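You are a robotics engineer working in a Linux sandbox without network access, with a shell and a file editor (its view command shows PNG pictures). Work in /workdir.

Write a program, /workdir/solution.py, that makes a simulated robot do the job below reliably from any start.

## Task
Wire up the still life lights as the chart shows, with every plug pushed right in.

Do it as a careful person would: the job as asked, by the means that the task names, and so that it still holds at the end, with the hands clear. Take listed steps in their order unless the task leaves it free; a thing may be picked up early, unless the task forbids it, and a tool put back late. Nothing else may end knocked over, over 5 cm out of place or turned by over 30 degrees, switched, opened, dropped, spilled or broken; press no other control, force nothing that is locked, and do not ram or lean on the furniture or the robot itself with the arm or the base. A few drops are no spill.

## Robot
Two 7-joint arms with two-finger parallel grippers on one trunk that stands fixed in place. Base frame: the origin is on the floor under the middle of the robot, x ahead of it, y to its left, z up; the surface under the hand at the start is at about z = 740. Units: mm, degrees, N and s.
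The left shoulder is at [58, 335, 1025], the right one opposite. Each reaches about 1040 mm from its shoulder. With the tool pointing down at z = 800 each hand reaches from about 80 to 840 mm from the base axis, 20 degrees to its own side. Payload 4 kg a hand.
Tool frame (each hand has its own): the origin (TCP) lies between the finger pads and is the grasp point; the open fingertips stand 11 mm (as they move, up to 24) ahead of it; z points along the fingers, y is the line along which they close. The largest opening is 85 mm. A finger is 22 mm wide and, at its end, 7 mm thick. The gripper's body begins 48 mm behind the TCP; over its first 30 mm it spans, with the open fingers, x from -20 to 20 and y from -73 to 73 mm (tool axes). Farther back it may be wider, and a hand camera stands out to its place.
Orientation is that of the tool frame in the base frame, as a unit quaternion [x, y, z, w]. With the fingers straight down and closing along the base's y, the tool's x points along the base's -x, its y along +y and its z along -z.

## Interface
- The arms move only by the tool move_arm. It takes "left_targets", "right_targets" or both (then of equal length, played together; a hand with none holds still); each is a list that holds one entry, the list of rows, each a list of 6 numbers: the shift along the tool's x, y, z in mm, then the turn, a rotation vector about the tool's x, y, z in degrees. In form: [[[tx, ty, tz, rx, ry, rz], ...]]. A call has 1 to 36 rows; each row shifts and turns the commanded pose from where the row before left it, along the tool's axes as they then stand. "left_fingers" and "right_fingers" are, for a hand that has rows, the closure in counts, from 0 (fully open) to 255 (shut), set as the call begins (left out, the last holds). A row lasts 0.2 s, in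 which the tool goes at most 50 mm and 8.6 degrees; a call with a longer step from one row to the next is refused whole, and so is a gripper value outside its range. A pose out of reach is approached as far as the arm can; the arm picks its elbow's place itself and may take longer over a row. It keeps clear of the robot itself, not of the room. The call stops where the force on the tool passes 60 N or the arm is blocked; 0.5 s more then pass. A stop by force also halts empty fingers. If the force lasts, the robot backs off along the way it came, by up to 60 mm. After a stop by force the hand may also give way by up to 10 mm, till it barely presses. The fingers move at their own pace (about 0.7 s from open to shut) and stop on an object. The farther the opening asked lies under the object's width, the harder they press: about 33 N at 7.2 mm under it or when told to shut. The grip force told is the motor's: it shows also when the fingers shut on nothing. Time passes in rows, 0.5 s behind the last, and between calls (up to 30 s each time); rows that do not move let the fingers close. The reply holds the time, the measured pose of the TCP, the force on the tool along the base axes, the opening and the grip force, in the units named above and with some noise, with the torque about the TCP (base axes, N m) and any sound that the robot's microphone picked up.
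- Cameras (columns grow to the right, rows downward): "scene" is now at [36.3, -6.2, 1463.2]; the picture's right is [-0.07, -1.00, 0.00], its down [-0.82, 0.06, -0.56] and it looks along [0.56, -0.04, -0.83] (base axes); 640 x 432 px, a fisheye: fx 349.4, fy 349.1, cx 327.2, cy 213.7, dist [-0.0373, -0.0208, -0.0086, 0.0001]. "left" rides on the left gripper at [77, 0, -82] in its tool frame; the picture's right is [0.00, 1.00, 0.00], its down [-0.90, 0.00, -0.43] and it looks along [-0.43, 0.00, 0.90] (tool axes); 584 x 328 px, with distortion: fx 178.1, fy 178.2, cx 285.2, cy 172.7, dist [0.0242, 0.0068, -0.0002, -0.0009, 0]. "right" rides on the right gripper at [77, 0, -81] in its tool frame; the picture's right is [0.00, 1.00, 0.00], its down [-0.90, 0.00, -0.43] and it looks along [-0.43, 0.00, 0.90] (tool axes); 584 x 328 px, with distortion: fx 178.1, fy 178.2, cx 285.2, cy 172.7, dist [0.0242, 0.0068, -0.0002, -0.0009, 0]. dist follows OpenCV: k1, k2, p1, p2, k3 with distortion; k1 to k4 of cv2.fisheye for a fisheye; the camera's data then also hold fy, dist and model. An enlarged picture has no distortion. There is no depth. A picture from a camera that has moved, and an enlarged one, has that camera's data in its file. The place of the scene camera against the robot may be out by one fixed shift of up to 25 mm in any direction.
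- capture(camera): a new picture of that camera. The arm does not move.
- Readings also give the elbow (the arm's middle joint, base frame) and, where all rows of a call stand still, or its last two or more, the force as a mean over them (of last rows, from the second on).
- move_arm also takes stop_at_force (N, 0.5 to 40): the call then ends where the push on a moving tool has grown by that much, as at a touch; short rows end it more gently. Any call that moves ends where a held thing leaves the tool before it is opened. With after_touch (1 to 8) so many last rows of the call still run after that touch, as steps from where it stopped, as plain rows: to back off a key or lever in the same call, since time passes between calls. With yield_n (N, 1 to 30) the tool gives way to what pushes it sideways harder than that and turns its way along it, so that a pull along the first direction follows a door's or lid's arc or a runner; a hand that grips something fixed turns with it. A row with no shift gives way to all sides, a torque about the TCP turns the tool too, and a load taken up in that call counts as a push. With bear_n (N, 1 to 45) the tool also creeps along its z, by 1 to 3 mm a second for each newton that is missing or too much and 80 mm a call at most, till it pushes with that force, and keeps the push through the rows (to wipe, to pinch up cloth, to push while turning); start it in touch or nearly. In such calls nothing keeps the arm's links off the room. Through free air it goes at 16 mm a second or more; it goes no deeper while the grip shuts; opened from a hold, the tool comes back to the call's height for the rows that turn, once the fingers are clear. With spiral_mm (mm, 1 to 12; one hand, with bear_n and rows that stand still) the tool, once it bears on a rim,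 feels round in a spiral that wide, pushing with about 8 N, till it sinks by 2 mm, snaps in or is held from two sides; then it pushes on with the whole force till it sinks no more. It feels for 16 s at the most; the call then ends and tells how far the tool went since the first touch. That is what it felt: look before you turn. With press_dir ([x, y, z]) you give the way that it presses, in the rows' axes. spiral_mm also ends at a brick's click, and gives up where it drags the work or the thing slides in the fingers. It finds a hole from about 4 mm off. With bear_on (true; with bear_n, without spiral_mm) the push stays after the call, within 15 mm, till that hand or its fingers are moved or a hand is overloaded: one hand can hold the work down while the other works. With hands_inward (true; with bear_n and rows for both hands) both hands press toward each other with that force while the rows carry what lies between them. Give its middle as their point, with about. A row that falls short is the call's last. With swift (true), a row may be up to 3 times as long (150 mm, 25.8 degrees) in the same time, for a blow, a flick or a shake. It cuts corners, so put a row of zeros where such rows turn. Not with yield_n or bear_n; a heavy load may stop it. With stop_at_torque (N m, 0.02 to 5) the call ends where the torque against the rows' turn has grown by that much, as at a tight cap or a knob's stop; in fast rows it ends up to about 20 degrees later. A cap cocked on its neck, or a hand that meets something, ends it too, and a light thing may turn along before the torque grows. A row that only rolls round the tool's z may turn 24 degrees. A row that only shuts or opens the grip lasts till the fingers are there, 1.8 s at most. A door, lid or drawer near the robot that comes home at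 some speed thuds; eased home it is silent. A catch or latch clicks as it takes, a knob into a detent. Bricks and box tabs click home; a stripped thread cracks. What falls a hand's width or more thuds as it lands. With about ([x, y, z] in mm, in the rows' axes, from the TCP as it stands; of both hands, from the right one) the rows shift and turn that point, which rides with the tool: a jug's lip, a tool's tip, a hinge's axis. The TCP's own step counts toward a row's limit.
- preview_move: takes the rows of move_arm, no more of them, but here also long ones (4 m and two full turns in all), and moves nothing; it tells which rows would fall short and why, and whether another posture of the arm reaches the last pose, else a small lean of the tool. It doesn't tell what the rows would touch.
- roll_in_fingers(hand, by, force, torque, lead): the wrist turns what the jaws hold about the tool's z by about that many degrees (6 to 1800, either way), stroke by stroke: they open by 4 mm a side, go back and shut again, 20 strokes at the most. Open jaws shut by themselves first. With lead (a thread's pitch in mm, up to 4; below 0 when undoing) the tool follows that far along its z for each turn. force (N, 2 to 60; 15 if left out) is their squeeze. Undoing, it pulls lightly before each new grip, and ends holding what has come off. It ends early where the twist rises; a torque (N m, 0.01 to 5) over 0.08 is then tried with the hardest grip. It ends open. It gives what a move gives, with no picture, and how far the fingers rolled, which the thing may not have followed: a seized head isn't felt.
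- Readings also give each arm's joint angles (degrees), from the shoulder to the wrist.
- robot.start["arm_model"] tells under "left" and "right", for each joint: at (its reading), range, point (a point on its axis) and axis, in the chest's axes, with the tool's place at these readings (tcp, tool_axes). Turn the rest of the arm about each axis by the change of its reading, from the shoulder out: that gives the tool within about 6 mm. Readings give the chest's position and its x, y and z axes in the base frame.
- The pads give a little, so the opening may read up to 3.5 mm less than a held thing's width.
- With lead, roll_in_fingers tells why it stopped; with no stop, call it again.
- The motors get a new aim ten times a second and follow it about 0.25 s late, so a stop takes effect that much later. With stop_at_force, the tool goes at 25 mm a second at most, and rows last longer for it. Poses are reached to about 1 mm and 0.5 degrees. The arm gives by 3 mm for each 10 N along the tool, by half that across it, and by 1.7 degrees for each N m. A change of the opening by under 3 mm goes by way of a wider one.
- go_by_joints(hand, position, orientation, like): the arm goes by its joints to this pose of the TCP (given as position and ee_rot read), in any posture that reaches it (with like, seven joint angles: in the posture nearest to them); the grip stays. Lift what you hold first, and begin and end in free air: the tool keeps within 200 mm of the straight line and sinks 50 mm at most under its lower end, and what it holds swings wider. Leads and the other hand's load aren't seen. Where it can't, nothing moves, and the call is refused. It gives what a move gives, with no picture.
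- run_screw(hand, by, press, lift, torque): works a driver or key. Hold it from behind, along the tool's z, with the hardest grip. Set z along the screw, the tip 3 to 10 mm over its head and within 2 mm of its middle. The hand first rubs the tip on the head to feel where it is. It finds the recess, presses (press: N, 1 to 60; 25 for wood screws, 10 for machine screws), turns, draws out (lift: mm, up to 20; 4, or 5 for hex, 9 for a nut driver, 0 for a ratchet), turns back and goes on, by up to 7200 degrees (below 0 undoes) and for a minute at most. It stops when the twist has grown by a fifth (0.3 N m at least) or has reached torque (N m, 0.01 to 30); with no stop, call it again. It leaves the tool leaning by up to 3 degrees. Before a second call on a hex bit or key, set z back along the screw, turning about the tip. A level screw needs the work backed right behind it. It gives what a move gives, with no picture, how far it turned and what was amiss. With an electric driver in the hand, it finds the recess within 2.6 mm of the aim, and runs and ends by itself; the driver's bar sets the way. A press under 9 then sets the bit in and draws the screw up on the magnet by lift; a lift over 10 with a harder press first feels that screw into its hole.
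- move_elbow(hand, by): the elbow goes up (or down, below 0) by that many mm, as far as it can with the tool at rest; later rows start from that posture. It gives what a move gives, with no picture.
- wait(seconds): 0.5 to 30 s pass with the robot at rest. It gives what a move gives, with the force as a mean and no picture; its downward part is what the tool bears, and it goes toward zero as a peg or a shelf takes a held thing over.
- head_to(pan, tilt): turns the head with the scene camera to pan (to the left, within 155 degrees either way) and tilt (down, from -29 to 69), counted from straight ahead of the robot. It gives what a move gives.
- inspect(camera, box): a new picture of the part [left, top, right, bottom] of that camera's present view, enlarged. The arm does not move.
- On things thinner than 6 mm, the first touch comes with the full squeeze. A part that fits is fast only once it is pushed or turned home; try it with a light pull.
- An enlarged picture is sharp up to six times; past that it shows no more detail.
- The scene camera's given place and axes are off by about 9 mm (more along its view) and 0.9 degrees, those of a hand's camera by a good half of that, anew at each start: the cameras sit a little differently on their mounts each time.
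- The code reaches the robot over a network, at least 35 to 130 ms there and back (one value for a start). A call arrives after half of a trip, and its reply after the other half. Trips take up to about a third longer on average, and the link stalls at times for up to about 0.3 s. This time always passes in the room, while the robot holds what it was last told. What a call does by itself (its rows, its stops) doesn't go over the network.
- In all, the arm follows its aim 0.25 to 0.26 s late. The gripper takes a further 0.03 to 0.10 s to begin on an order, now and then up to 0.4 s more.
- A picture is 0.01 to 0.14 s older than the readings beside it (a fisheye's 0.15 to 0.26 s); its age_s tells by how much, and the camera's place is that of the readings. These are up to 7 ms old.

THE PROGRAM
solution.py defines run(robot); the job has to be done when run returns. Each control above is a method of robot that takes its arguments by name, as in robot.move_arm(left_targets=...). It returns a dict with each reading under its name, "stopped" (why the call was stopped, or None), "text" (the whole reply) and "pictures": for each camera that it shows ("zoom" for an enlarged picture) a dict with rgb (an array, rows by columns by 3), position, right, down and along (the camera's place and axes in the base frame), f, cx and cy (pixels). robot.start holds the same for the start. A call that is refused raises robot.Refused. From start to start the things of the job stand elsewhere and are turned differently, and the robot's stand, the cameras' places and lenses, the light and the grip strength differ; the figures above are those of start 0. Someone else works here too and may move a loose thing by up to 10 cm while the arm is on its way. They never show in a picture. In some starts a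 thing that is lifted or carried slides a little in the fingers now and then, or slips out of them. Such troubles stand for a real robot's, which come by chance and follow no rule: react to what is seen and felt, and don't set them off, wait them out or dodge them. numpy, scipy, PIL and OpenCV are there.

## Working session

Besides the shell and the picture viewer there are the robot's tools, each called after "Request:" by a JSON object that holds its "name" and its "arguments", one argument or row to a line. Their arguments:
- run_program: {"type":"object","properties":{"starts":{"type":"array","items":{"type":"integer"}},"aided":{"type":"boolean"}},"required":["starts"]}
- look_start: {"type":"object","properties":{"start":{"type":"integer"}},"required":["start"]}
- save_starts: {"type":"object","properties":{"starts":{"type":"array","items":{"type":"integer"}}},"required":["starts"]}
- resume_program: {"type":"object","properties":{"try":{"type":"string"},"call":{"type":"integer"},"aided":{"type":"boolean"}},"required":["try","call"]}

Start 0 reads:
time: 0.0
left_position: [492.7, 228.8, 1041.7]
left_ee_rot: [0.0, 1.0, 0.0, 0.0]
left_ft_force: [-0.2, 0.2, -0.7]
left_wrist_torque: [0.01, 0.02, -0.01]
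left_gripper_width: 85.1
left_finger_force: 0.1
left_joint angles: [-18.2, 26.3, -48.7, 82.7, 19.7, 79.9, 149.0]
left_elbow: [227.5, 394.2, 1402.9]
right_position: [488.0, -239.2, 1029.4]
right_ee_rot: [0.0, 1.0, 0.0, 0.0]
right_ft_force: [0.1, 0.1, 0.6]
right_wrist_torque: [0.05, -0.01, -0.01]
right_gripper_width: 85.1
right_finger_force: 0.0
right_joint angles: [-22.7, 27.4, -53.7, 85.7, 22.3, 78.1, 147.4]
right_elbow: [228.4, -410.4, 1401.0]
chest position: [0.0, -0.1, 1024.8]
chest axes: [[1.0, 0.0, 0.0], [0.0, 1.0, 0.0], [0.0, 0.0, 1.0]]
head pan, tilt: [-3.8, 55.8]
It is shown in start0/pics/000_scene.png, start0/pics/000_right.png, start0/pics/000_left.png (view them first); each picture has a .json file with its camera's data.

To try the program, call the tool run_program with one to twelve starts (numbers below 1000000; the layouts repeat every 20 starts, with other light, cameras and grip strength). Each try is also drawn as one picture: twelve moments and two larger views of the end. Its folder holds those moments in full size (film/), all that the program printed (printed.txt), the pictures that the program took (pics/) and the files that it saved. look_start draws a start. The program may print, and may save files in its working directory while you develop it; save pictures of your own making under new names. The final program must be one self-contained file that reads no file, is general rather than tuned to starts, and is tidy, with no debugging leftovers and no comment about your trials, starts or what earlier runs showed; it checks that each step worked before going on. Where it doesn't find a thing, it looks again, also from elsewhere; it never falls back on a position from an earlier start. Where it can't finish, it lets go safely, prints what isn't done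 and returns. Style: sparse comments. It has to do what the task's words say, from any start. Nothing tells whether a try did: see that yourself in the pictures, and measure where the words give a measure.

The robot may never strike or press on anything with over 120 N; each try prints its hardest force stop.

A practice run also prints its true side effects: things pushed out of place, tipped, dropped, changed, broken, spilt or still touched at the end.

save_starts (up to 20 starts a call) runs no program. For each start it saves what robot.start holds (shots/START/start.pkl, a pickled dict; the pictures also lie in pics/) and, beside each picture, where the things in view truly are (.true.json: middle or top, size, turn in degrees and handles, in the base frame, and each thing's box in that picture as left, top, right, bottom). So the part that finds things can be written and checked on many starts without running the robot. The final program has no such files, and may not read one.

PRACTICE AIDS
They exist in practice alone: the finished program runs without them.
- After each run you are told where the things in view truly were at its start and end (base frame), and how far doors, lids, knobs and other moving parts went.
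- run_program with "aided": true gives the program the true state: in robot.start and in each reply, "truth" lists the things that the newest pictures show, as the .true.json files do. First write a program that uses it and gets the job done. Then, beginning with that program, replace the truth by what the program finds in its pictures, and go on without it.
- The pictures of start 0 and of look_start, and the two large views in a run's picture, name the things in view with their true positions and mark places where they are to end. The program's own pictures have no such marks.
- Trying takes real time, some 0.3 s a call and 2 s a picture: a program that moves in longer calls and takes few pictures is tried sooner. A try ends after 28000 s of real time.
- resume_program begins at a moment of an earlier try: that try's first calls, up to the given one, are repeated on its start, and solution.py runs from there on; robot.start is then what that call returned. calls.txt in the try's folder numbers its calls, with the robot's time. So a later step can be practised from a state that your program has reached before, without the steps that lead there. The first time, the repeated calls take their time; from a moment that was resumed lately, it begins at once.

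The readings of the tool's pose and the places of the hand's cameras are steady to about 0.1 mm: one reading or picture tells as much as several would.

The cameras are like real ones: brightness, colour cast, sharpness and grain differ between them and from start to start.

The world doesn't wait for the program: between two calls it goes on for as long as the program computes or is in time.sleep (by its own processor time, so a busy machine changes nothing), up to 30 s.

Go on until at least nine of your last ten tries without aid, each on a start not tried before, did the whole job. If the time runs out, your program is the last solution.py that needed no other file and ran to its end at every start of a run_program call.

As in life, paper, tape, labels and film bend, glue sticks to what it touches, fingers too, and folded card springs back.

```bash
cd /workdir; ls -laR . | head -50; cat start0/pics/*.json; nproc; free -g; python3 -c "import cv2, scipy, numpy, sys; print(cv2.__version__, scipy.__version__, numpy.__version__, sys.version)"
```

```text
.:
total 16
drwxr-xr-x  4 agent agent 4096 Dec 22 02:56 .
drwxr-xr-x 22 root  root  4096 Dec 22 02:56 ..
drwxr-xr-x  2 agent agent 4096 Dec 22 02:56 pics
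drwxr-xr-x  3 agent agent 4096 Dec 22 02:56 start0

./pics:
total 8
drwxr-xr-x 2 agent agent 4096 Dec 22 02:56 .
drwxr-xr-x 4 agent agent 4096 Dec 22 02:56 ..

./start0:
total 12
drwxr-xr-x 3 agent agent 4096 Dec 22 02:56 .
drwxr-xr-x 4 agent agent 4096 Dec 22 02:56 ..
drwxr-xr-x 2 agent agent 4096 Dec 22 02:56 pics

./start0/pics:
total 884
drwxr-xr-x 2 agent agent   4096 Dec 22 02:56 .
drwxr-xr-x 3 agent agent   4096 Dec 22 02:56 ..
-rw-r--r-- 1 agent agent    272 Jan  1  1970 000_left.json
-rw-r--r-- 1 agent agent 254403 Jan  1  1970 000_left.png
-rw-r--r-- 1 agent agent    273 Jan  1  1970 000_right.json
-rw-r--r-- 1 agent agent 265822 Jan  1  1970 000_right.png
-rw-r--r-- 1 agent agent    272 Jan  1  1970 000_scene.json
-rw-r--r-- 1 agent agent 360149 Jan  1  1970 000_scene.png
{"position": [416.7, 229.1, 1123.7], "right": [-0.0004, 1.0, 0.0005], "down": [0.9023, 0.0001, 0.4312], "along": [0.4312, 0.0006, -0.9023], "f": 178.1, "cx": 285.2, "cy": 172.7, "fy": 178.2, "dist": [0.0242, 0.0068, -0.0002, -0.0009, 0], "model": "radial", "age_s": 0.138}{"position": [412.0, -239.3, 1111.0], "right": [0.0003, 1.0, 0.0004], "down": [0.9022, -0.0005, 0.4314], "along": [0.4314, 0.0003, -0.9022], "f": 178.1, "cx": 285.2, "cy": 172.7, "fy": 178.2, "dist": [0.0242, 0.0068, -0.0002, -0.0009, 0], "model": "radial", "age_s": 0.132}{"position": [36.3, -6.2, 1463.2], "right": [-0.067, -0.9978, 0.0], "down": [-0.8248, 0.0554, -0.5627], "along": [0.5614, -0.0377, -0.8267], "f": 349.4, "cx": 327.2, "cy": 213.7, "fy": 349.1, "dist": [-0.0373, -0.0208, -0.0086, 0.0001], "model": "fisheye", "age_s": 0.207}2
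               total        used        free      shared  buff/cache   available
Mem:               3           0           3           0           0           3
Swap:              0           0           0
4.12.0 1.16.1 2.3.5 3.13.15 (main, Aug  5 2026, 12:25:43) [GCC 15.3.0]
```

View /workdir/start0/pics/000_scene.png

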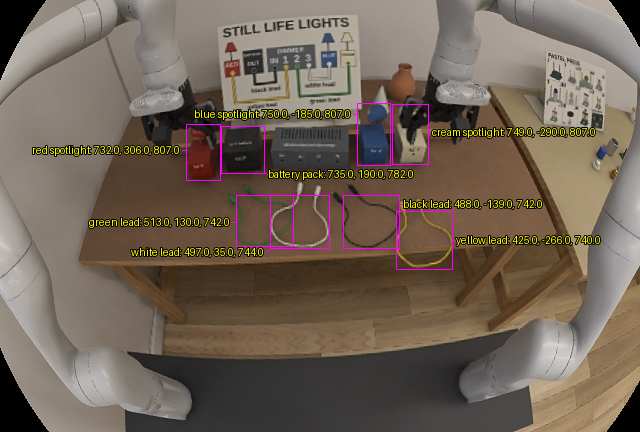

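View /workdir/start0/pics/000_right.png

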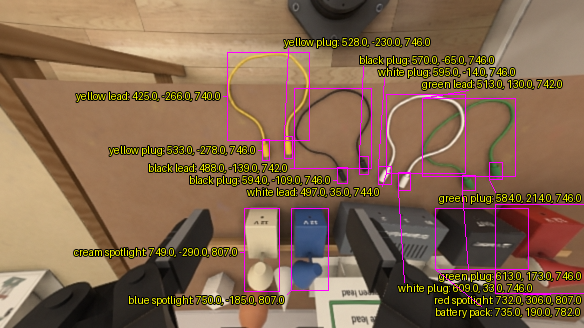

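View /workdir/start0/pics/000_left.png

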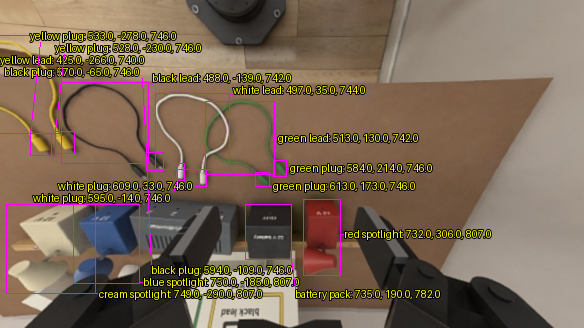

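Request:
{"name": "save_starts", "arguments": {
  "starts": [0,1,2,3,4,5,6,7,8,9,10,11,12,13,14,15,16,17,18,19]
}}

```text
shots/0: start.pkl, pics/000_scene.true.json, pics/000_right.true.json, pics/000_left.true.json
shots/1: start.pkl, pics/000_scene.true.json, pics/000_right.true.json, pics/000_left.true.json
shots/2: start.pkl, pics/000_scene.true.json, pics/000_right.true.json, pics/000_left.true.json
shots/3: start.pkl, pics/000_scene.true.json, pics/000_right.true.json, pics/000_left.true.json
shots/4: start.pkl, pics/000_scene.true.json, pics/000_right.true.json, pics/000_left.true.json
shots/5: start.pkl, pics/000_scene.true.json, pics/000_right.true.json, pics/000_left.true.json
shots/6: start.pkl, pics/000_scene.true.json, pics/000_right.true.json, pics/000_left.true.json
shots/7: start.pkl, pics/000_scene.true.json, pics/000_right.true.json, pics/000_left.true.json
shots/8: start.pkl, pics/000_scene.true.json, pics/000_right.true.json, pics/000_left.true.json
shots/9: start.pkl, pics/000_scene.true.json, pics/000_right.true.json, pics/000_left.true.json
shots/10: start.pkl, pics/000_scene.true.json, pics/000_right.true.json, pics/000_left.true.json
shots/11: start.pkl, pics/000_scene.true.json, pics/000_right.true.json, pics/000_left.true.json
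shots/12: start.pkl, pics/000_scene.true.json, pics/000_right.true.json, pics/000_left.true.json
shots/13: start.pkl, pics/000_scene.true.json, pics/000_right.true.json, pics/000_left.true.json
shots/14: start.pkl, pics/000_scene.true.json, pics/000_right.true.json, pics/000_left.true.json
shots/15: start.pkl, pics/000_scene.true.json, pics/000_right.true.json, pics/000_left.true.json
shots/16: start.pkl, pics/000_scene.true.json, pics/000_right.true.json, pics/000_left.true.json
shots/17: start.pkl, pics/000_scene.true.json, pics/000_right.true.json, pics/000_left.true.json
shots/18: start.pkl, pics/000_scene.true.json, pics/000_right.true.json, pics/000_left.true.json
shots/19: start.pkl, pics/000_scene.true.json, pics/000_right.true.json, pics/000_left.true.json
```

```bash
cd /workdir; ls -R shots/0; cat shots/0/pics/000_scene.true.json; echo; cat shots/0/pics/000_right.true.json; echo; python3 -c "
import pickle
s=pickle.load(open('shots/0/start.pkl','rb'))
for k,v in s.items():
    if k=='pictures':
        for c,p in v.items(): print(c,{a:(b if a!='rgb' else b.shape) for a,b in p.items()})
    else: print(k,repr(v))
"
```

```text
shots/0:
pics
start.pkl

shots/0/pics:
000_left.json
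000_left.png
000_left.true.json
000_right.json
000_right.png
000_right.true.json
000_scene.json
000_scene.png
000_scene.true.json
{"time_s": 0.0, "things": [{"name": "green lead", "centre": [513.0, 130.0, 742.0], "corners": [[447.0, 121.0, 742.0], [539.0, 56.0, 742.0], [598.0, 159.0, 746.0], [476.0, 193.0, 742.0]], "top_z": 746.0, "box": [236, 195, 293, 246]}, {"name": "green plug", "centre": [584.0, 214.0, 746.0], "size": [13.0, 13.0, 46.0], "yaw": -54.0, "tilt": 90, "foot_top_z": [740.0, 753.0]}, {"name": "green plug", "centre": [613.0, 173.0, 746.0], "size": [13.0, 13.0, 46.0], "yaw": -48.0, "tilt": 90, "foot_top_z": [740.0, 753.0]}, {"name": "white lead", "centre": [497.0, 35.0, 744.0], "corners": [[447.0, 80.0, 744.0], [454.0, -27.0, 742.0], [575.0, -8.0, 746.0], [523.0, 99.0, 749.0]], "top_z": 749.0, "box": [270, 195, 329, 248]}, {"name": "white plug", "centre": [609.0, 33.0, 746.0], "size": [13.0, 13.0, 46.0], "yaw": -100.0, "tilt": 90, "foot_top_z": [739.0, 754.0]}, {"name": "white plug", "centre": [595.0, -14.0, 746.0], "size": [13.0, 13.0, 46.0], "yaw": -106.0, "tilt": 90, "foot_top_z": [740.0, 753.0]}, {"name": "black lead", "centre": [488.0, -139.0, 742.0], "corners": [[421.0, -140.0, 742.0], [505.0, -214.0, 742.0], [576.0, -119.0, 746.0], [460.0, -72.0, 742.0]], "top_z": 746.0, "box": [343, 195, 399, 248]}, {"name": "black plug", "centre": [570.0, -65.0, 746.0], "size": [13.0, 13.0, 46.0], "yaw": -61.0, "tilt": 90, "foot_top_z": [740.0, 753.0]}, {"name": "black plug", "centre": [594.0, -109.0, 746.0], "size": [13.0, 13.0, 46.0], "yaw": -61.0, "tilt": 90, "foot_top_z": [740.0, 753.0]}, {"name": "yellow lead", "centre": [425.0, -266.0, 740.0], "corners": [[364.0, -236.0, 731.0], [416.0, -340.0, 743.0], [513.0, -280.0, 746.0], [415.0, -195.0, 743.0]], "top_z":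 746.0, "box": [396, 211, 452, 269]}, {"name": "yellow plug", "centre": [528.0, -230.0, 746.0], "size": [13.0, 13.0, 46.0], "yaw": -84.0, "tilt": 90, "foot_top_z": [739.0, 754.0]}, {"name": "yellow plug", "centre": [533.0, -278.0, 746.0], "size": [13.0, 13.0, 46.0], "yaw": -84.0, "tilt": 90, "foot_top_z": [739.0, 754.0]}, {"name": "cream spotlight", "centre": [749.0, -290.0, 807.0], "size": [70.0, 128.0, 134.0], "yaw": -90.0, "tilt": 0, "foot_top_z": [740.0, 874.0], "box": [392, 104, 428, 164]}, {"name": "red spotlight", "centre": [732.0, 306.0, 807.0], "size": [84.0, 122.0, 134.0], "yaw": -89.0, "tilt": 0, "foot_top_z": [740.0, 874.0], "box": [186, 124, 220, 180]}, {"name": "blue spotlight", "centre": [750.0, -185.0, 807.0], "size": [79.0, 129.0, 134.0], "yaw": -90.0, "tilt": 0, "foot_top_z": [740.0, 874.0], "box": [357, 103, 390, 165]}, {"name": "battery pack", "centre": [735.0, 190.0, 782.0], "size": [100.0, 100.0, 85.0], "yaw": -90.0, "tilt": 0, "foot_top_z": [740.0, 825.0], "box": [221, 126, 264, 173]}]}
{"time_s": 0.0, "things": [{"name": "green lead", "centre": [513.0, 130.0, 742.0], "corners": [[447.0, 121.0, 742.0], [539.0, 56.0, 742.0], [598.0, 159.0, 746.0], [476.0, 193.0, 742.0]], "top_z": 746.0, "box": [422, 98, 515, 176]}, {"name": "green plug", "centre": [584.0, 214.0, 746.0], "size": [13.0, 13.0, 46.0], "yaw": -54.0, "tilt": 90, "foot_top_z": [740.0, 753.0], "box": [489, 162, 502, 179]}, {"name": "green plug", "centre": [613.0, 173.0, 746.0], "size": [13.0, 13.0, 46.0], "yaw": -48.0, "tilt": 90, "foot_top_z": [740.0, 753.0], "box": [462, 175, 475, 190]}, {"name": "white lead", "centre": [497.0, 35.0, 744.0], "corners": [[447.0, 80.0, 744.0], [454.0, -27.0, 742.0], [575.0, -8.0, 746.0], [523.0, 99.0, 749.0]], "top_z": 749.0, "box": [386, 94, 465, 173]}, {"name":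 "white plug", "centre": [609.0, 33.0, 746.0], "size": [13.0, 13.0, 46.0], "yaw": -100.0, "tilt": 90, "foot_top_z": [739.0, 754.0], "box": [398, 172, 410, 190]}, {"name": "white plug", "centre": [595.0, -14.0, 746.0], "size": [13.0, 13.0, 46.0], "yaw": -106.0, "tilt": 90, "foot_top_z": [740.0, 753.0], "box": [378, 166, 391, 184]}, {"name": "black lead", "centre": [488.0, -139.0, 742.0], "corners": [[421.0, -140.0, 742.0], [505.0, -214.0, 742.0], [576.0, -119.0, 746.0], [460.0, -72.0, 742.0]], "top_z": 746.0, "box": [294, 88, 371, 168]}, {"name": "black plug", "centre": [570.0, -65.0, 746.0], "size": [13.0, 13.0, 46.0], "yaw": -61.0, "tilt": 90, "foot_top_z": [740.0, 753.0], "box": [359, 156, 368, 174]}, {"name": "black plug", "centre": [594.0, -109.0, 746.0], "size": [13.0, 13.0, 46.0], "yaw": -61.0, "tilt": 90, "foot_top_z": [740.0, 753.0], "box": [337, 167, 347, 183]}, {"name": "yellow lead", "centre": [425.0, -266.0, 740.0], "corners": [[364.0, -236.0, 731.0], [416.0, -340.0, 743.0], [513.0, -280.0, 746.0], [415.0, -195.0, 743.0]], "top_z": 746.0, "box": [227, 52, 309, 140]}, {"name": "yellow plug", "centre": [528.0, -230.0, 746.0], "size": [13.0, 13.0, 46.0], "yaw": -84.0, "tilt": 90, "foot_top_z": [739.0, 754.0], "box": [284, 136, 292, 158]}, {"name": "yellow plug", "centre": [533.0, -278.0, 746.0], "size": [13.0, 13.0, 46.0], "yaw": -84.0, "tilt": 90, "foot_top_z": [739.0, 754.0], "box": [262, 139, 269, 160]}, {"name": "cream spotlight", "centre": [749.0, -290.0, 807.0], "size": [70.0, 128.0, 134.0], "yaw": -90.0, "tilt": 0, "foot_top_z": [740.0, 874.0], "box": [244, 208, 279, 291]}, {"name": "red spotlight", "centre": [732.0, 306.0, 807.0], "size": [84.0, 122.0, 134.0], "yaw": -89.0, "tilt": 0, "foot_top_z": [740.0, 874.0], "box": [495, 204, 605, 293]}, {"name": "blue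 spotlight", "centre": [750.0, -185.0, 807.0], "size": [79.0, 129.0, 134.0], "yaw": -90.0, "tilt": 0, "foot_top_z": [740.0, 874.0], "box": [291, 208, 328, 290]}, {"name": "battery pack", "centre": [735.0, 190.0, 782.0], "size": [100.0, 100.0, 85.0], "yaw": -90.0, "tilt": 0, "foot_top_z": [740.0, 825.0], "box": [435, 208, 528, 269]}]}
stopped None
text 'time: 0.0\nleft_position: [492.7, 228.8, 1041.7]\nleft_ee_rot: [0.0, 1.0, 0.0, 0.0]\nleft_ft_force: [-0.2, 0.2, -0.7]\nleft_wrist_torque: [0.01, 0.02, -0.01]\nleft_gripper_width: 85.1\nleft_finger_force: 0.1\nleft_joint angles: [-18.2, 26.3, -48.7, 82.7, 19.7, 79.9, 149.0]\nleft_elbow: [227.5, 394.2, 1402.9]\nright_position: [488.0, -239.2, 1029.4]\nright_ee_rot: [0.0, 1.0, 0.0, 0.0]\nright_ft_force: [0.1, 0.1, 0.6]\nright_wrist_torque: [0.05, -0.01, -0.01]\nright_gripper_width: 85.1\nright_finger_force: 0.0\nright_joint angles: [-22.7, 27.4, -53.7, 85.7, 22.3, 78.1, 147.4]\nright_elbow: [228.4, -410.4, 1401.0]\nchest position: [0.0, -0.1, 1024.8]\nchest axes: [[1.0, 0.0, 0.0], [0.0, 1.0, 0.0], [0.0, 0.0, 1.0]]\nhead pan, tilt: [-3.8, 55.8]'
time 0.0
left_position [492.7, 228.8, 1041.7]
left_ee_rot [0.0, 1.0, 0.0, 0.0]
left_ft_force [-0.2, 0.2, -0.7]
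left_wrist_torque [0.01, 0.02, -0.01]
left_gripper_width 85.1
left_finger_force 0.1
left_joint angles [-18.2, 26.3, -48.7, 82.7, 19.7, 79.9, 149.0]
left_elbow [227.5, 394.2, 1402.9]
right_position [488.0, -239.2, 1029.4]
right_ee_rot [0.0, 1.0, 0.0, 0.0]
right_ft_force [0.1, 0.1, 0.6]
right_wrist_torque [0.05, -0.01, -0.01]
right_gripper_width 85.1
right_finger_force 0.0
right_joint angles [-22.7, 27.4, -53.7, 85.7, 22.3, 78.1, 147.4]
right_elbow [228.4, -410.4, 1401.0]
chest position [0.0, -0.1, 1024.8]
chest axes [[1.0, 0.0, 0.0], [0.0, 1.0, 0.0], [0.0, 0.0, 1.0]]
head pan, tilt [-3.8, 55.8]
scene {'position': array([  36.3,   -6.2, 1463.2]), 'right': array([-0.067 , -0.9978,  0.    ]), 'down': array([-0.8248,  0.0554, -0.5627]), 'along': array([ 0.5614, -0.0377, -0.8267]), 'f': 349.4, 'cx': 327.2, 'cy': 213.7, 'fy': 349.1, 'dist': array([-0.0373, -0.0208, -0.0086,  0.0001]), 'model': 'fisheye', 'age_s': 0.207, 'rgb': (432, 640, 3)}
right {'position': array([ 412. , -239.3, 1111. ]), 'right': array([3.e-04, 1.e+00, 4.e-04]), 'down': array([ 9.022e-01, -5.000e-04,  4.314e-01]), 'along': array([ 4.314e-01,  3.000e-04, -9.022e-01]), 'f': 178.1, 'cx': 285.2, 'cy': 172.7, 'fy': 178.2, 'dist': array([ 0.0242,  0.0068, -0.0002, -0.0009,  0.    ]), 'model': 'radial', 'age_s': 0.132, 'rgb': (328, 584, 3)}
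left {'position': array([ 416.7,  229.1, 1123.7]), 'right': array([-4.e-04,  1.e+00,  5.e-04]), 'down': array([9.023e-01, 1.000e-04, 4.312e-01]), 'along': array([ 4.312e-01,  6.000e-04, -9.023e-01]), 'f': 178.1, 'cx': 285.2, 'cy': 172.7, 'fy': 178.2, 'dist': array([ 0.0242,  0.0068, -0.0002, -0.0009,  0.    ]), 'model': 'radial', 'age_s': 0.138, 'rgb': (328, 584, 3)}
arm_model {'left': {'at': [-18.16, 26.25, -48.67, 82.67, 19.73, 79.88, 148.99], 'range': [[-175.0, 175.0], [-126.0, 126.0], [-175.0, 175.0], [2.0, 145.0], [-175.0, 175.0], [-117.0, 117.0], [-175.0, 175.0]], 'point': [[60.0, 330.0, -128.4], [58.3, 335.1, 0.0], [144.8, 370.2, 188.7], [230.4, 393.8, 379.5], [403.5, 282.8, 345.1], [492.9, 228.9, 326.5], [492.9, 228.8, 159.1]], 'axis': [[0.0, 0.0, -1.0], [-0.3116, 0.9502, 0.0], [0.4203, 0.1378, 0.8969], [0.4341, 0.8374, -0.3321], [0.8439, -0.507, -0.1752], [0.515, 0.8572, 0.0003], [0.0005, 0.0001, -1.0]], 'slides': [False, False, False, False, False, False, False], 'tcp': [492.9, 228.8, 17.0], 'tool_axes': [[-1.0, -0.0003, -0.0005], [-0.0003, 1.0, 0.0001], [0.0005, 0.0001, -1.0]]}, 'right': {'at': [-22.69, 27.42, -53.74, 85.71, 22.3, 78.14, 147.44], 'range': [[-175.0, 175.0], [-126.0, 126.0], [-175.0, 175.0], [2.0, 145.0], [-175.0, 175.0], [-117.0, 117.0], [-175.0, 175.0]], 'point': [[60.0, -330.0, -128.4], [57.9, -335.0, 0.0], [144.8, -378.2, 186.8], [231.5, -410.4, 375.9], [400.7, -295.4, 335.5], [487.9, -239.4, 313.8], [487.9, -239.2, 146.3]], 'axis': [[0.0, 0.0, 1.0], [0.3858, 0.9226, 0.0], [-0.4248, 0.1777, -0.8877], [-0.4322, 0.8218, 0.3713], [-0.825, -0.5266, 0.2051], [-0.538, 0.8429, 0.0], [-0.0004, -0.0002, 1.0]], 'slides': [False, False, False, False, False, False, False], 'tcp': [488.0, -239.2, 4.3], 'tool_axes': [[-1.0, 0.0002, -0.0004], [0.0002, 1.0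, 0.0002], [0.0004, 0.0002, -1.0]]}}
```

```bash
cd /workdir; mkdir -p tmp; python3 -c "
import pickle,cv2,numpy as np
for g in range(0,20,4):
    ims=[]
    for i in range(g,g+4):
        s=pickle.load(open(f'shots/{i}/start.pkl','rb'))
        im=s['pictures']['scene']['rgb'][:300,80:560,::-1].copy()
        im=cv2.resize(im,None,fx=2,fy=2,interpolation=cv2.INTER_CUBIC)
        cv2.putText(im,str(i),(10,30),0,1,(0,255,255),2)
        ims.append(im)
    cv2.imwrite(f'tmp/m{g}.png',np.vstack([np.hstack(ims[:2]),np.hstack(ims[2:])]))
"
```

```text
(no output)
```

View /workdir/tmp/m0.png

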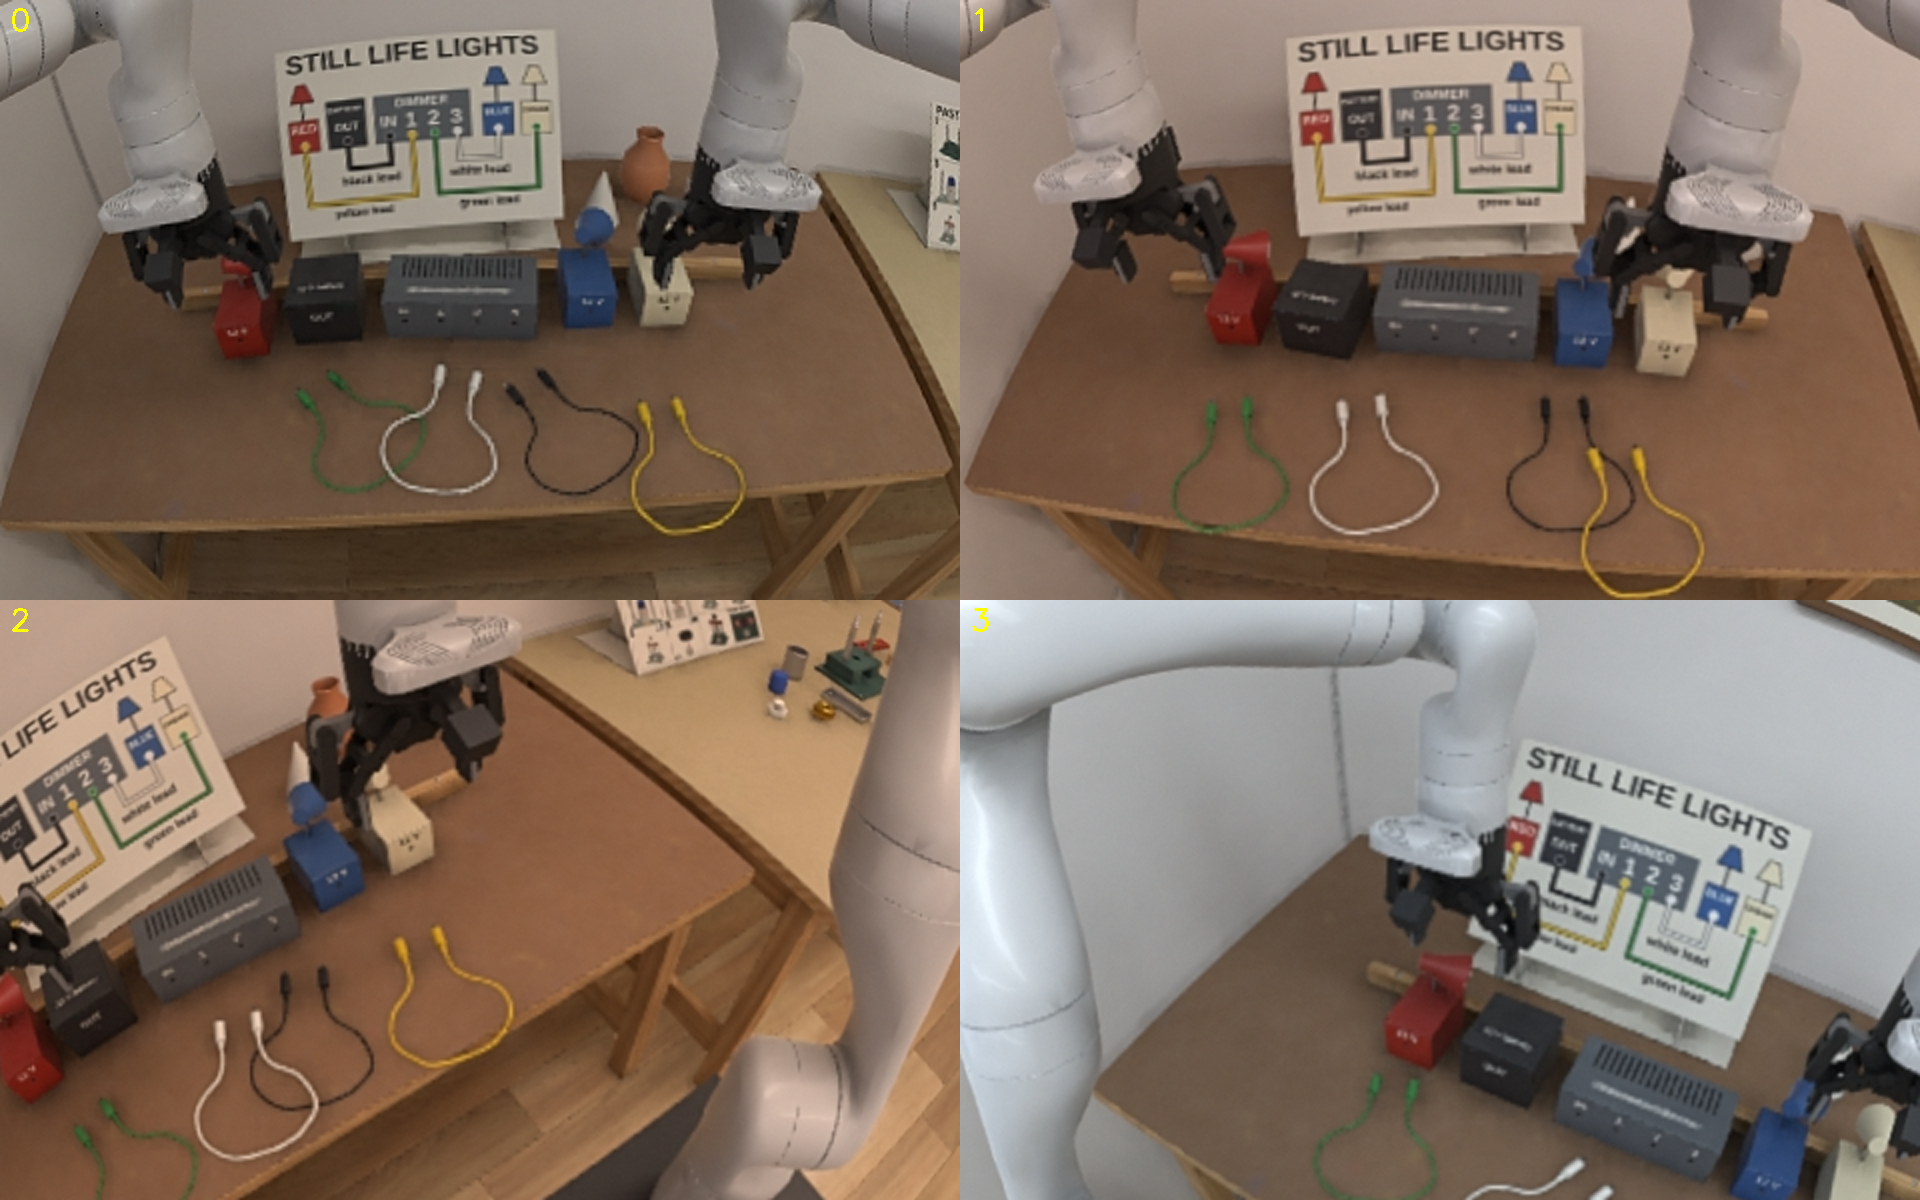

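```bash
cd /workdir; python3 -c "
import pickle,cv2,numpy as np
for g in (4,12):
    ims=[]
    for i in range(g,g+8):
        s=pickle.load(open(f'shots/{i}/start.pkl','rb'))
        im=s['pictures']['scene']['rgb'][:,:,::-1].copy()
        cv2.putText(im,str(i),(10,30),0,1,(0,255,255),2)
        ims.append(im)
    ims.append(ims[0]*0)
    cv2.imwrite(f'tmp/m{g}.png',np.vstack([np.hstack(ims[:3]),np.hstack(ims[3:6]),np.hstack(ims[6:9])]))
import json
for i in range(20):
    s=pickle.load(open(f'shots/{i}/start.pkl','rb'))
    T={}
    for c in ('scene','left','right'):
        for t in json.load(open(f'shots/{i}/pics/000_{c}.true.json'))['things']:
            T[(t['name'],tuple(t['centre']))]=t
    print(i,s['left_position'],s['right_position'],s['head pan, tilt'],s['chest position'])
    print('   ',' '.join(f\"{k[0].split()[0]}{tuple(int(x) for x in k[1])}y{int(t['yaw'])}\" for k,t in T.items() if 'lead' not in k[0] and 'plug' not in k[0]))
    print('   ',' '.join(f\"{k[0][0]}{tuple(int(x) for x in k[1])}y{int(t['yaw'])}\" for k,t in sorted(T.items()) if 'plug' in k[0]))
"
```

```text
0 [492.7, 228.8, 1041.7] [488.0, -239.2, 1029.4] [-3.8, 55.8] [0.0, -0.1, 1024.8]
    cream(749, -290, 807)y-90 red(732, 306, 807)y-89 blue(750, -185, 807)y-90 battery(735, 190, 782)y-90
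    b(570, -65, 746)y-61 b(594, -109, 746)y-61 g(584, 214, 746)y-54 g(613, 173, 746)y-48 w(595, -14, 746)y-106 w(609, 33, 746)y-100 y(528, -230, 746)y-84 y(533, -278, 746)y-84
1 [460.5, 288.6, 1062.5] [435.2, -148.7, 1074.0] [5.7, 56.4] [0.0, -0.0, 1024.9]
    battery(672, 230, 782)y-99 red(695, 348, 807)y-90 blue(698, -119, 807)y-88 cream(698, -230, 807)y-93
    b(559, -72, 746)y-85 b(564, -122, 746)y-84 g(513, 358, 746)y-75 g(525, 310, 746)y-75 w(531, 181, 746)y-74 w(545, 133, 746)y-74 y(489, -135, 746)y-71 y(494, -189, 746)y-78
2 [444.2, 118.7, 1069.2] [394.7, -236.1, 1109.0] [-35.4, 61.0] [-0.1, -0.0, 1024.6]
    battery(685, 140, 782)y-90 red(683, 251, 807)y-88 lamp(677, -58, 777)y-95 blue(700, -234, 807)y-90
    b(539, -150, 746)y-114 b(560, -104, 746)y-114 g(526, 223, 746)y-75 g(540, 175, 746)y-75 w(532, -49, 747)y-108 w(548, -3, 746)y-109 y(507, -301, 746)y-104 y(519, -252, 746)y-104
3 [476.5, 261.4, 1034.8] [438.7, -136.7, 1051.2] [28.7, 47.7] [0.1, -0.1, 1024.9]
    battery(585, 240, 782)y-90 red(591, 359, 807)y-88 blue(600, -127, 807)y-89 cream(599, -240, 807)y-90
    b(464, -43, 746)y-78 b(473, -96, 746)y-79 g(473, 382, 746)y-71 g(490, 335, 746)y-71 w(460, 59, 746)y-113 w(480, 105, 746)y-113 y(472, -246, 746)y-95 y(473, -192, 746)y-95
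4 [489.2, 236.6, 1022.5] [480.0, -255.3, 1073.4] [-22.4, 55.2] [0.1, 0.1, 1025.0]
    battery(676, 179, 782)y-89 red(696, 303, 807)y-90 cream(696, -289, 807)y-90 blue(700, -184, 807)y-90
    b(546, -144, 746)y-116 b(568, -100, 746)y-117 g(526, 207, 746)y-115 g(548, 252, 746)y-115 w(521, 126, 746)y-55 w(550, 85, 746)y-56 y(517, -257, 746)y-118 y(539, -214, 746)y-118
5 [396.9, 232.1, 1101.8] [445.6, -113.0, 1084.0] [-10.7, 63.1] [-0.1, -0.1, 1024.8]
    blue(599, -127, 807)y-91 cream(599, -240, 807)y-90 battery(567, 236, 782)y-96 lamp(572, 51, 777)y-84
    b(410, -26, 746)y-66 b(430, -72, 746)y-66 g(457, 280, 746)y-106 g(471, 328, 746)y-106 w(439, 39, 746)y-102 w(450, 87, 746)y-102 y(400, -187, 746)y-73 y(415, -234, 746)y-73
6 [491.4, 232.1, 1059.1] [435.1, -148.5, 1074.9] [-5.7, 40.3] [-0.0, -0.0, 1024.7]
    battery(719, 231, 782)y-84 red(746, 353, 807)y-90 lamp(735, 50, 777)y-90 blue(749, -128, 807)y-87
    b(582, -29, 746)y-64 b(604, -74, 746)y-63 g(556, 320, 746)y-70 g(573, 273, 746)y-70 w(587, 73, 746)y-90 w(587, 123, 746)y-90 y(589, -267, 746)y-101 y(599, -218, 746)y-98
7 [531.8, 267.5, 1011.0] [501.1, -210.0, 1036.0] [23.1, 68.8] [-0.1, 0.1, 1024.9]
    red(644, 304, 807)y-89 battery(617, 181, 782)y-83 blue(649, -183, 807)y-89 cream(649, -290, 807)y-90
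    b(462, -84, 747)y-99 b(464, -33, 746)y-97 g(525, 321, 746)y-73 g(540, 273, 746)y-73 w(471, 130, 746)y-74 w(484, 82, 746)y-74 y(447, -214, 746)y-127 y(477, -173, 746)y-125
8 [506.6, 196.7, 1039.3] [452.1, -301.7, 1097.6] [-9.7, 58.9] [-0.0, 0.2, 1024.9]
    battery(566, 135, 782)y-87 red(596, 253, 807)y-90 cream(599, -340, 807)y-90 blue(600, -234, 807)y-90
    b(405, -139, 746)y-105 b(418, -91, 746)y-105 g(339, 211, 746)y-69 g(365, 159, 746)y-88 w(450, 62, 746)y-115 w(468, 108, 746)y-110 y(468, -223, 746)y-89 y(469, -273, 746)y-89
9 [426.8, 171.3, 1067.5] [454.9, -297.7, 1045.0] [-10.5, 57.8] [-0.1, -0.0, 1024.6]
    cream(649, -340, 807)y-90 blue(650, -234, 807)y-90 battery(635, 140, 782)y-90 red(644, 259, 807)y-85
    b(483, -188, 746)y-118 b(509, -145, 746)y-110 g(535, 150, 746)y-77 g(546, 101, 746)y-77 w(477, 88, 746)y-72 w(485, 29, 746)y-68 y(393, -236, 746)y-82 y(400, -283, 747)y-81
10 [439.3, 135.3, 1113.6] [460.2, -288.9, 1067.4] [-43.5, 60.8] [0.0, 0.1, 1024.8]
    cream(599, -340, 807)y-90 blue(600, -234, 807)y-90 battery(560, 133, 782)y-90 red(589, 255, 807)y-95
    b(454, -170, 746)y-64 b(475, -214, 746)y-63 g(425, 185, 746)y-64 g(448, 141, 746)y-65 w(462, -6, 746)y-90 w(463, -57, 746)y-90 y(429, -291, 747)y-86 y(437, -340, 746)y-83
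11 [535.3, 93.9, 1022.1] [494.0, -386.8, 1042.6] [5.6, 48.8] [-0.1, 0.2, 1024.7]
    battery(626, 88, 782)y-85 red(637, 215, 807)y-86 cream(649, -390, 807)y-90 blue(650, -284, 807)y-90
    b(498, -265, 746)y-103 b(510, -216, 746)y-103 g(398, 132, 746)y-117 g(420, 175, 746)y-117 w(443, -36, 746)y-57 w(482, -80, 746)y-61 y(420, -353, 746)y-99 y(424, -309, 746)y-94
12 [468.9, 274.9, 1050.0] [427.4, -169.8, 1067.1] [11.5, 55.2] [-0.0, 0.1, 1024.7]
    battery(722, 237, 782)y-87 red(743, 365, 807)y-87 blue(750, -134, 807)y-90 cream(748, -244, 807)y-92
    b(584, 59, 746)y-84 b(590, 10, 746)y-84 g(577, 330, 746)y-128 g(608, 369, 746)y-128 w(612, 139, 746)y-110 w(630, 185, 746)y-110 y(629, -250, 746)y-104 y(641, -201, 746)y-104
13 [403.2, 221.1, 1100.2] [519.6, -158.5, 1011.7] [-23.3, 52.8] [-0.1, -0.0, 1024.7]
    blue(600, -134, 807)y-90 cream(599, -240, 807)y-90 lamp(585, 50, 777)y-90 battery(565, 222, 782)y-89
    b(430, -72, 746)y-119 b(454, -28, 746)y-119 g(447, 253, 746)y-86 g(450, 203, 746)y-87 w(409, 99, 746)y-109 w(427, 146, 747)y-111 y(420, -228, 746)y-104 y(432, -180, 746)y-104
14 [523.9, 144.3, 1028.6] [455.9, -295.9, 1109.1] [-4.5, 54.5] [-0.1, -0.0, 1024.6]
    battery(719, 126, 782)y-88 red(746, 253, 807)y-90 lamp(720, -53, 777)y-86 cream(749, -340, 807)y-90
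    b(611, -151, 746)y-105 b(623, -103, 746)y-105 g(624, 144, 746)y-89 g(625, 94, 746)y-89 w(564, -42, 746)y-97 w(570, 8, 747)y-99 y(506, -232, 746)y-97 y(512, -184, 746)y-98
15 [422.9, 180.4, 1063.8] [500.2, -212.5, 1020.9] [27.6, 65.9] [-0.1, 0.2, 1024.7]
    blue(550, -184, 807)y-90 cream(549, -290, 807)y-90 battery(516, 188, 782)y-90 lamp(521, -4, 777)y-93
    b(370, -129, 746)y-123 b(414, -103, 746)y-131 g(407, 328, 746)y-77 g(418, 279, 746)y-77 w(422, 52, 746)y-91 w(423, 2, 746)y-90 y(392, -221, 746)y-58 y(418, -263, 746)y-58
16 [400.0, 226.7, 1106.0] [440.4, -131.4, 1081.6] [-1.0, 57.5] [0.1, 0.1, 1024.7]
    blue(698, -114, 807)y-94 cream(699, -239, 807)y-90 battery(675, 230, 782)y-82 lamp(685, 50, 777)y-90
    b(554, 17, 746)y-106 b(568, 65, 746)y-105 g(456, 276, 746)y-113 g(476, 320, 746)y-113 w(517, 124, 747)y-93 w(522, 173, 746)y-96 y(540, -203, 746)y-51 y(572, -242, 746)y-51
17 [422.9, 180.1, 1110.9] [526.5, -134.5, 1010.6] [12.7, 58.0] [-0.0, 0.0, 1024.7]
    blue(750, -134, 807)y-90 cream(749, -240, 807)y-90 lamp(725, 53, 777)y-95
    b(580, -16, 746)y-93 b(582, 34, 746)y-93 g(586, 317, 747)y-59 g(616, 275, 746)y-57 w(571, 156, 747)y-128 w(601, 199, 747)y-125 y(596, -215, 746)y-72 y(611, -263, 746)y-72
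18 [449.6, 96.7, 1074.3] [477.7, -259.4, 1083.1] [11.3, 39.0] [-0.0, -0.0, 1024.8]
    battery(663, 84, 782)y-93 blue(696, -266, 807)y-88 red(682, 201, 807)y-91 cream(699, -390, 807)y-90
    b(543, -166, 746)y-81 b(549, -108, 746)y-83 g(496, 137, 746)y-126 g(525, 177, 746)y-126 w(528, -22, 746)y-82 w(534, -74, 747)y-87 y(539, -251, 746)y-79 y(565, -290, 746)y-78
19 [374.4, 35.0, 1029.3] [385.3, -251.1, 1112.9] [-12.8, 61.1] [-0.1, -0.1, 1024.9]
    battery(585, 90, 782)y-90 lamp(572, -96, 777)y-91 red(596, 203, 807)y-90 blue(597, -271, 807)y-94
    b(447, -243, 746)y-98 b(457, -196, 747)y-96 g(462, 57, 746)y-113 g(482, 103, 746)y-113 w(458, -55, 746)y-72 w(473, -103, 746)y-72 y(375, -321, 746)y-71 y(391, -368, 746)y-71
```

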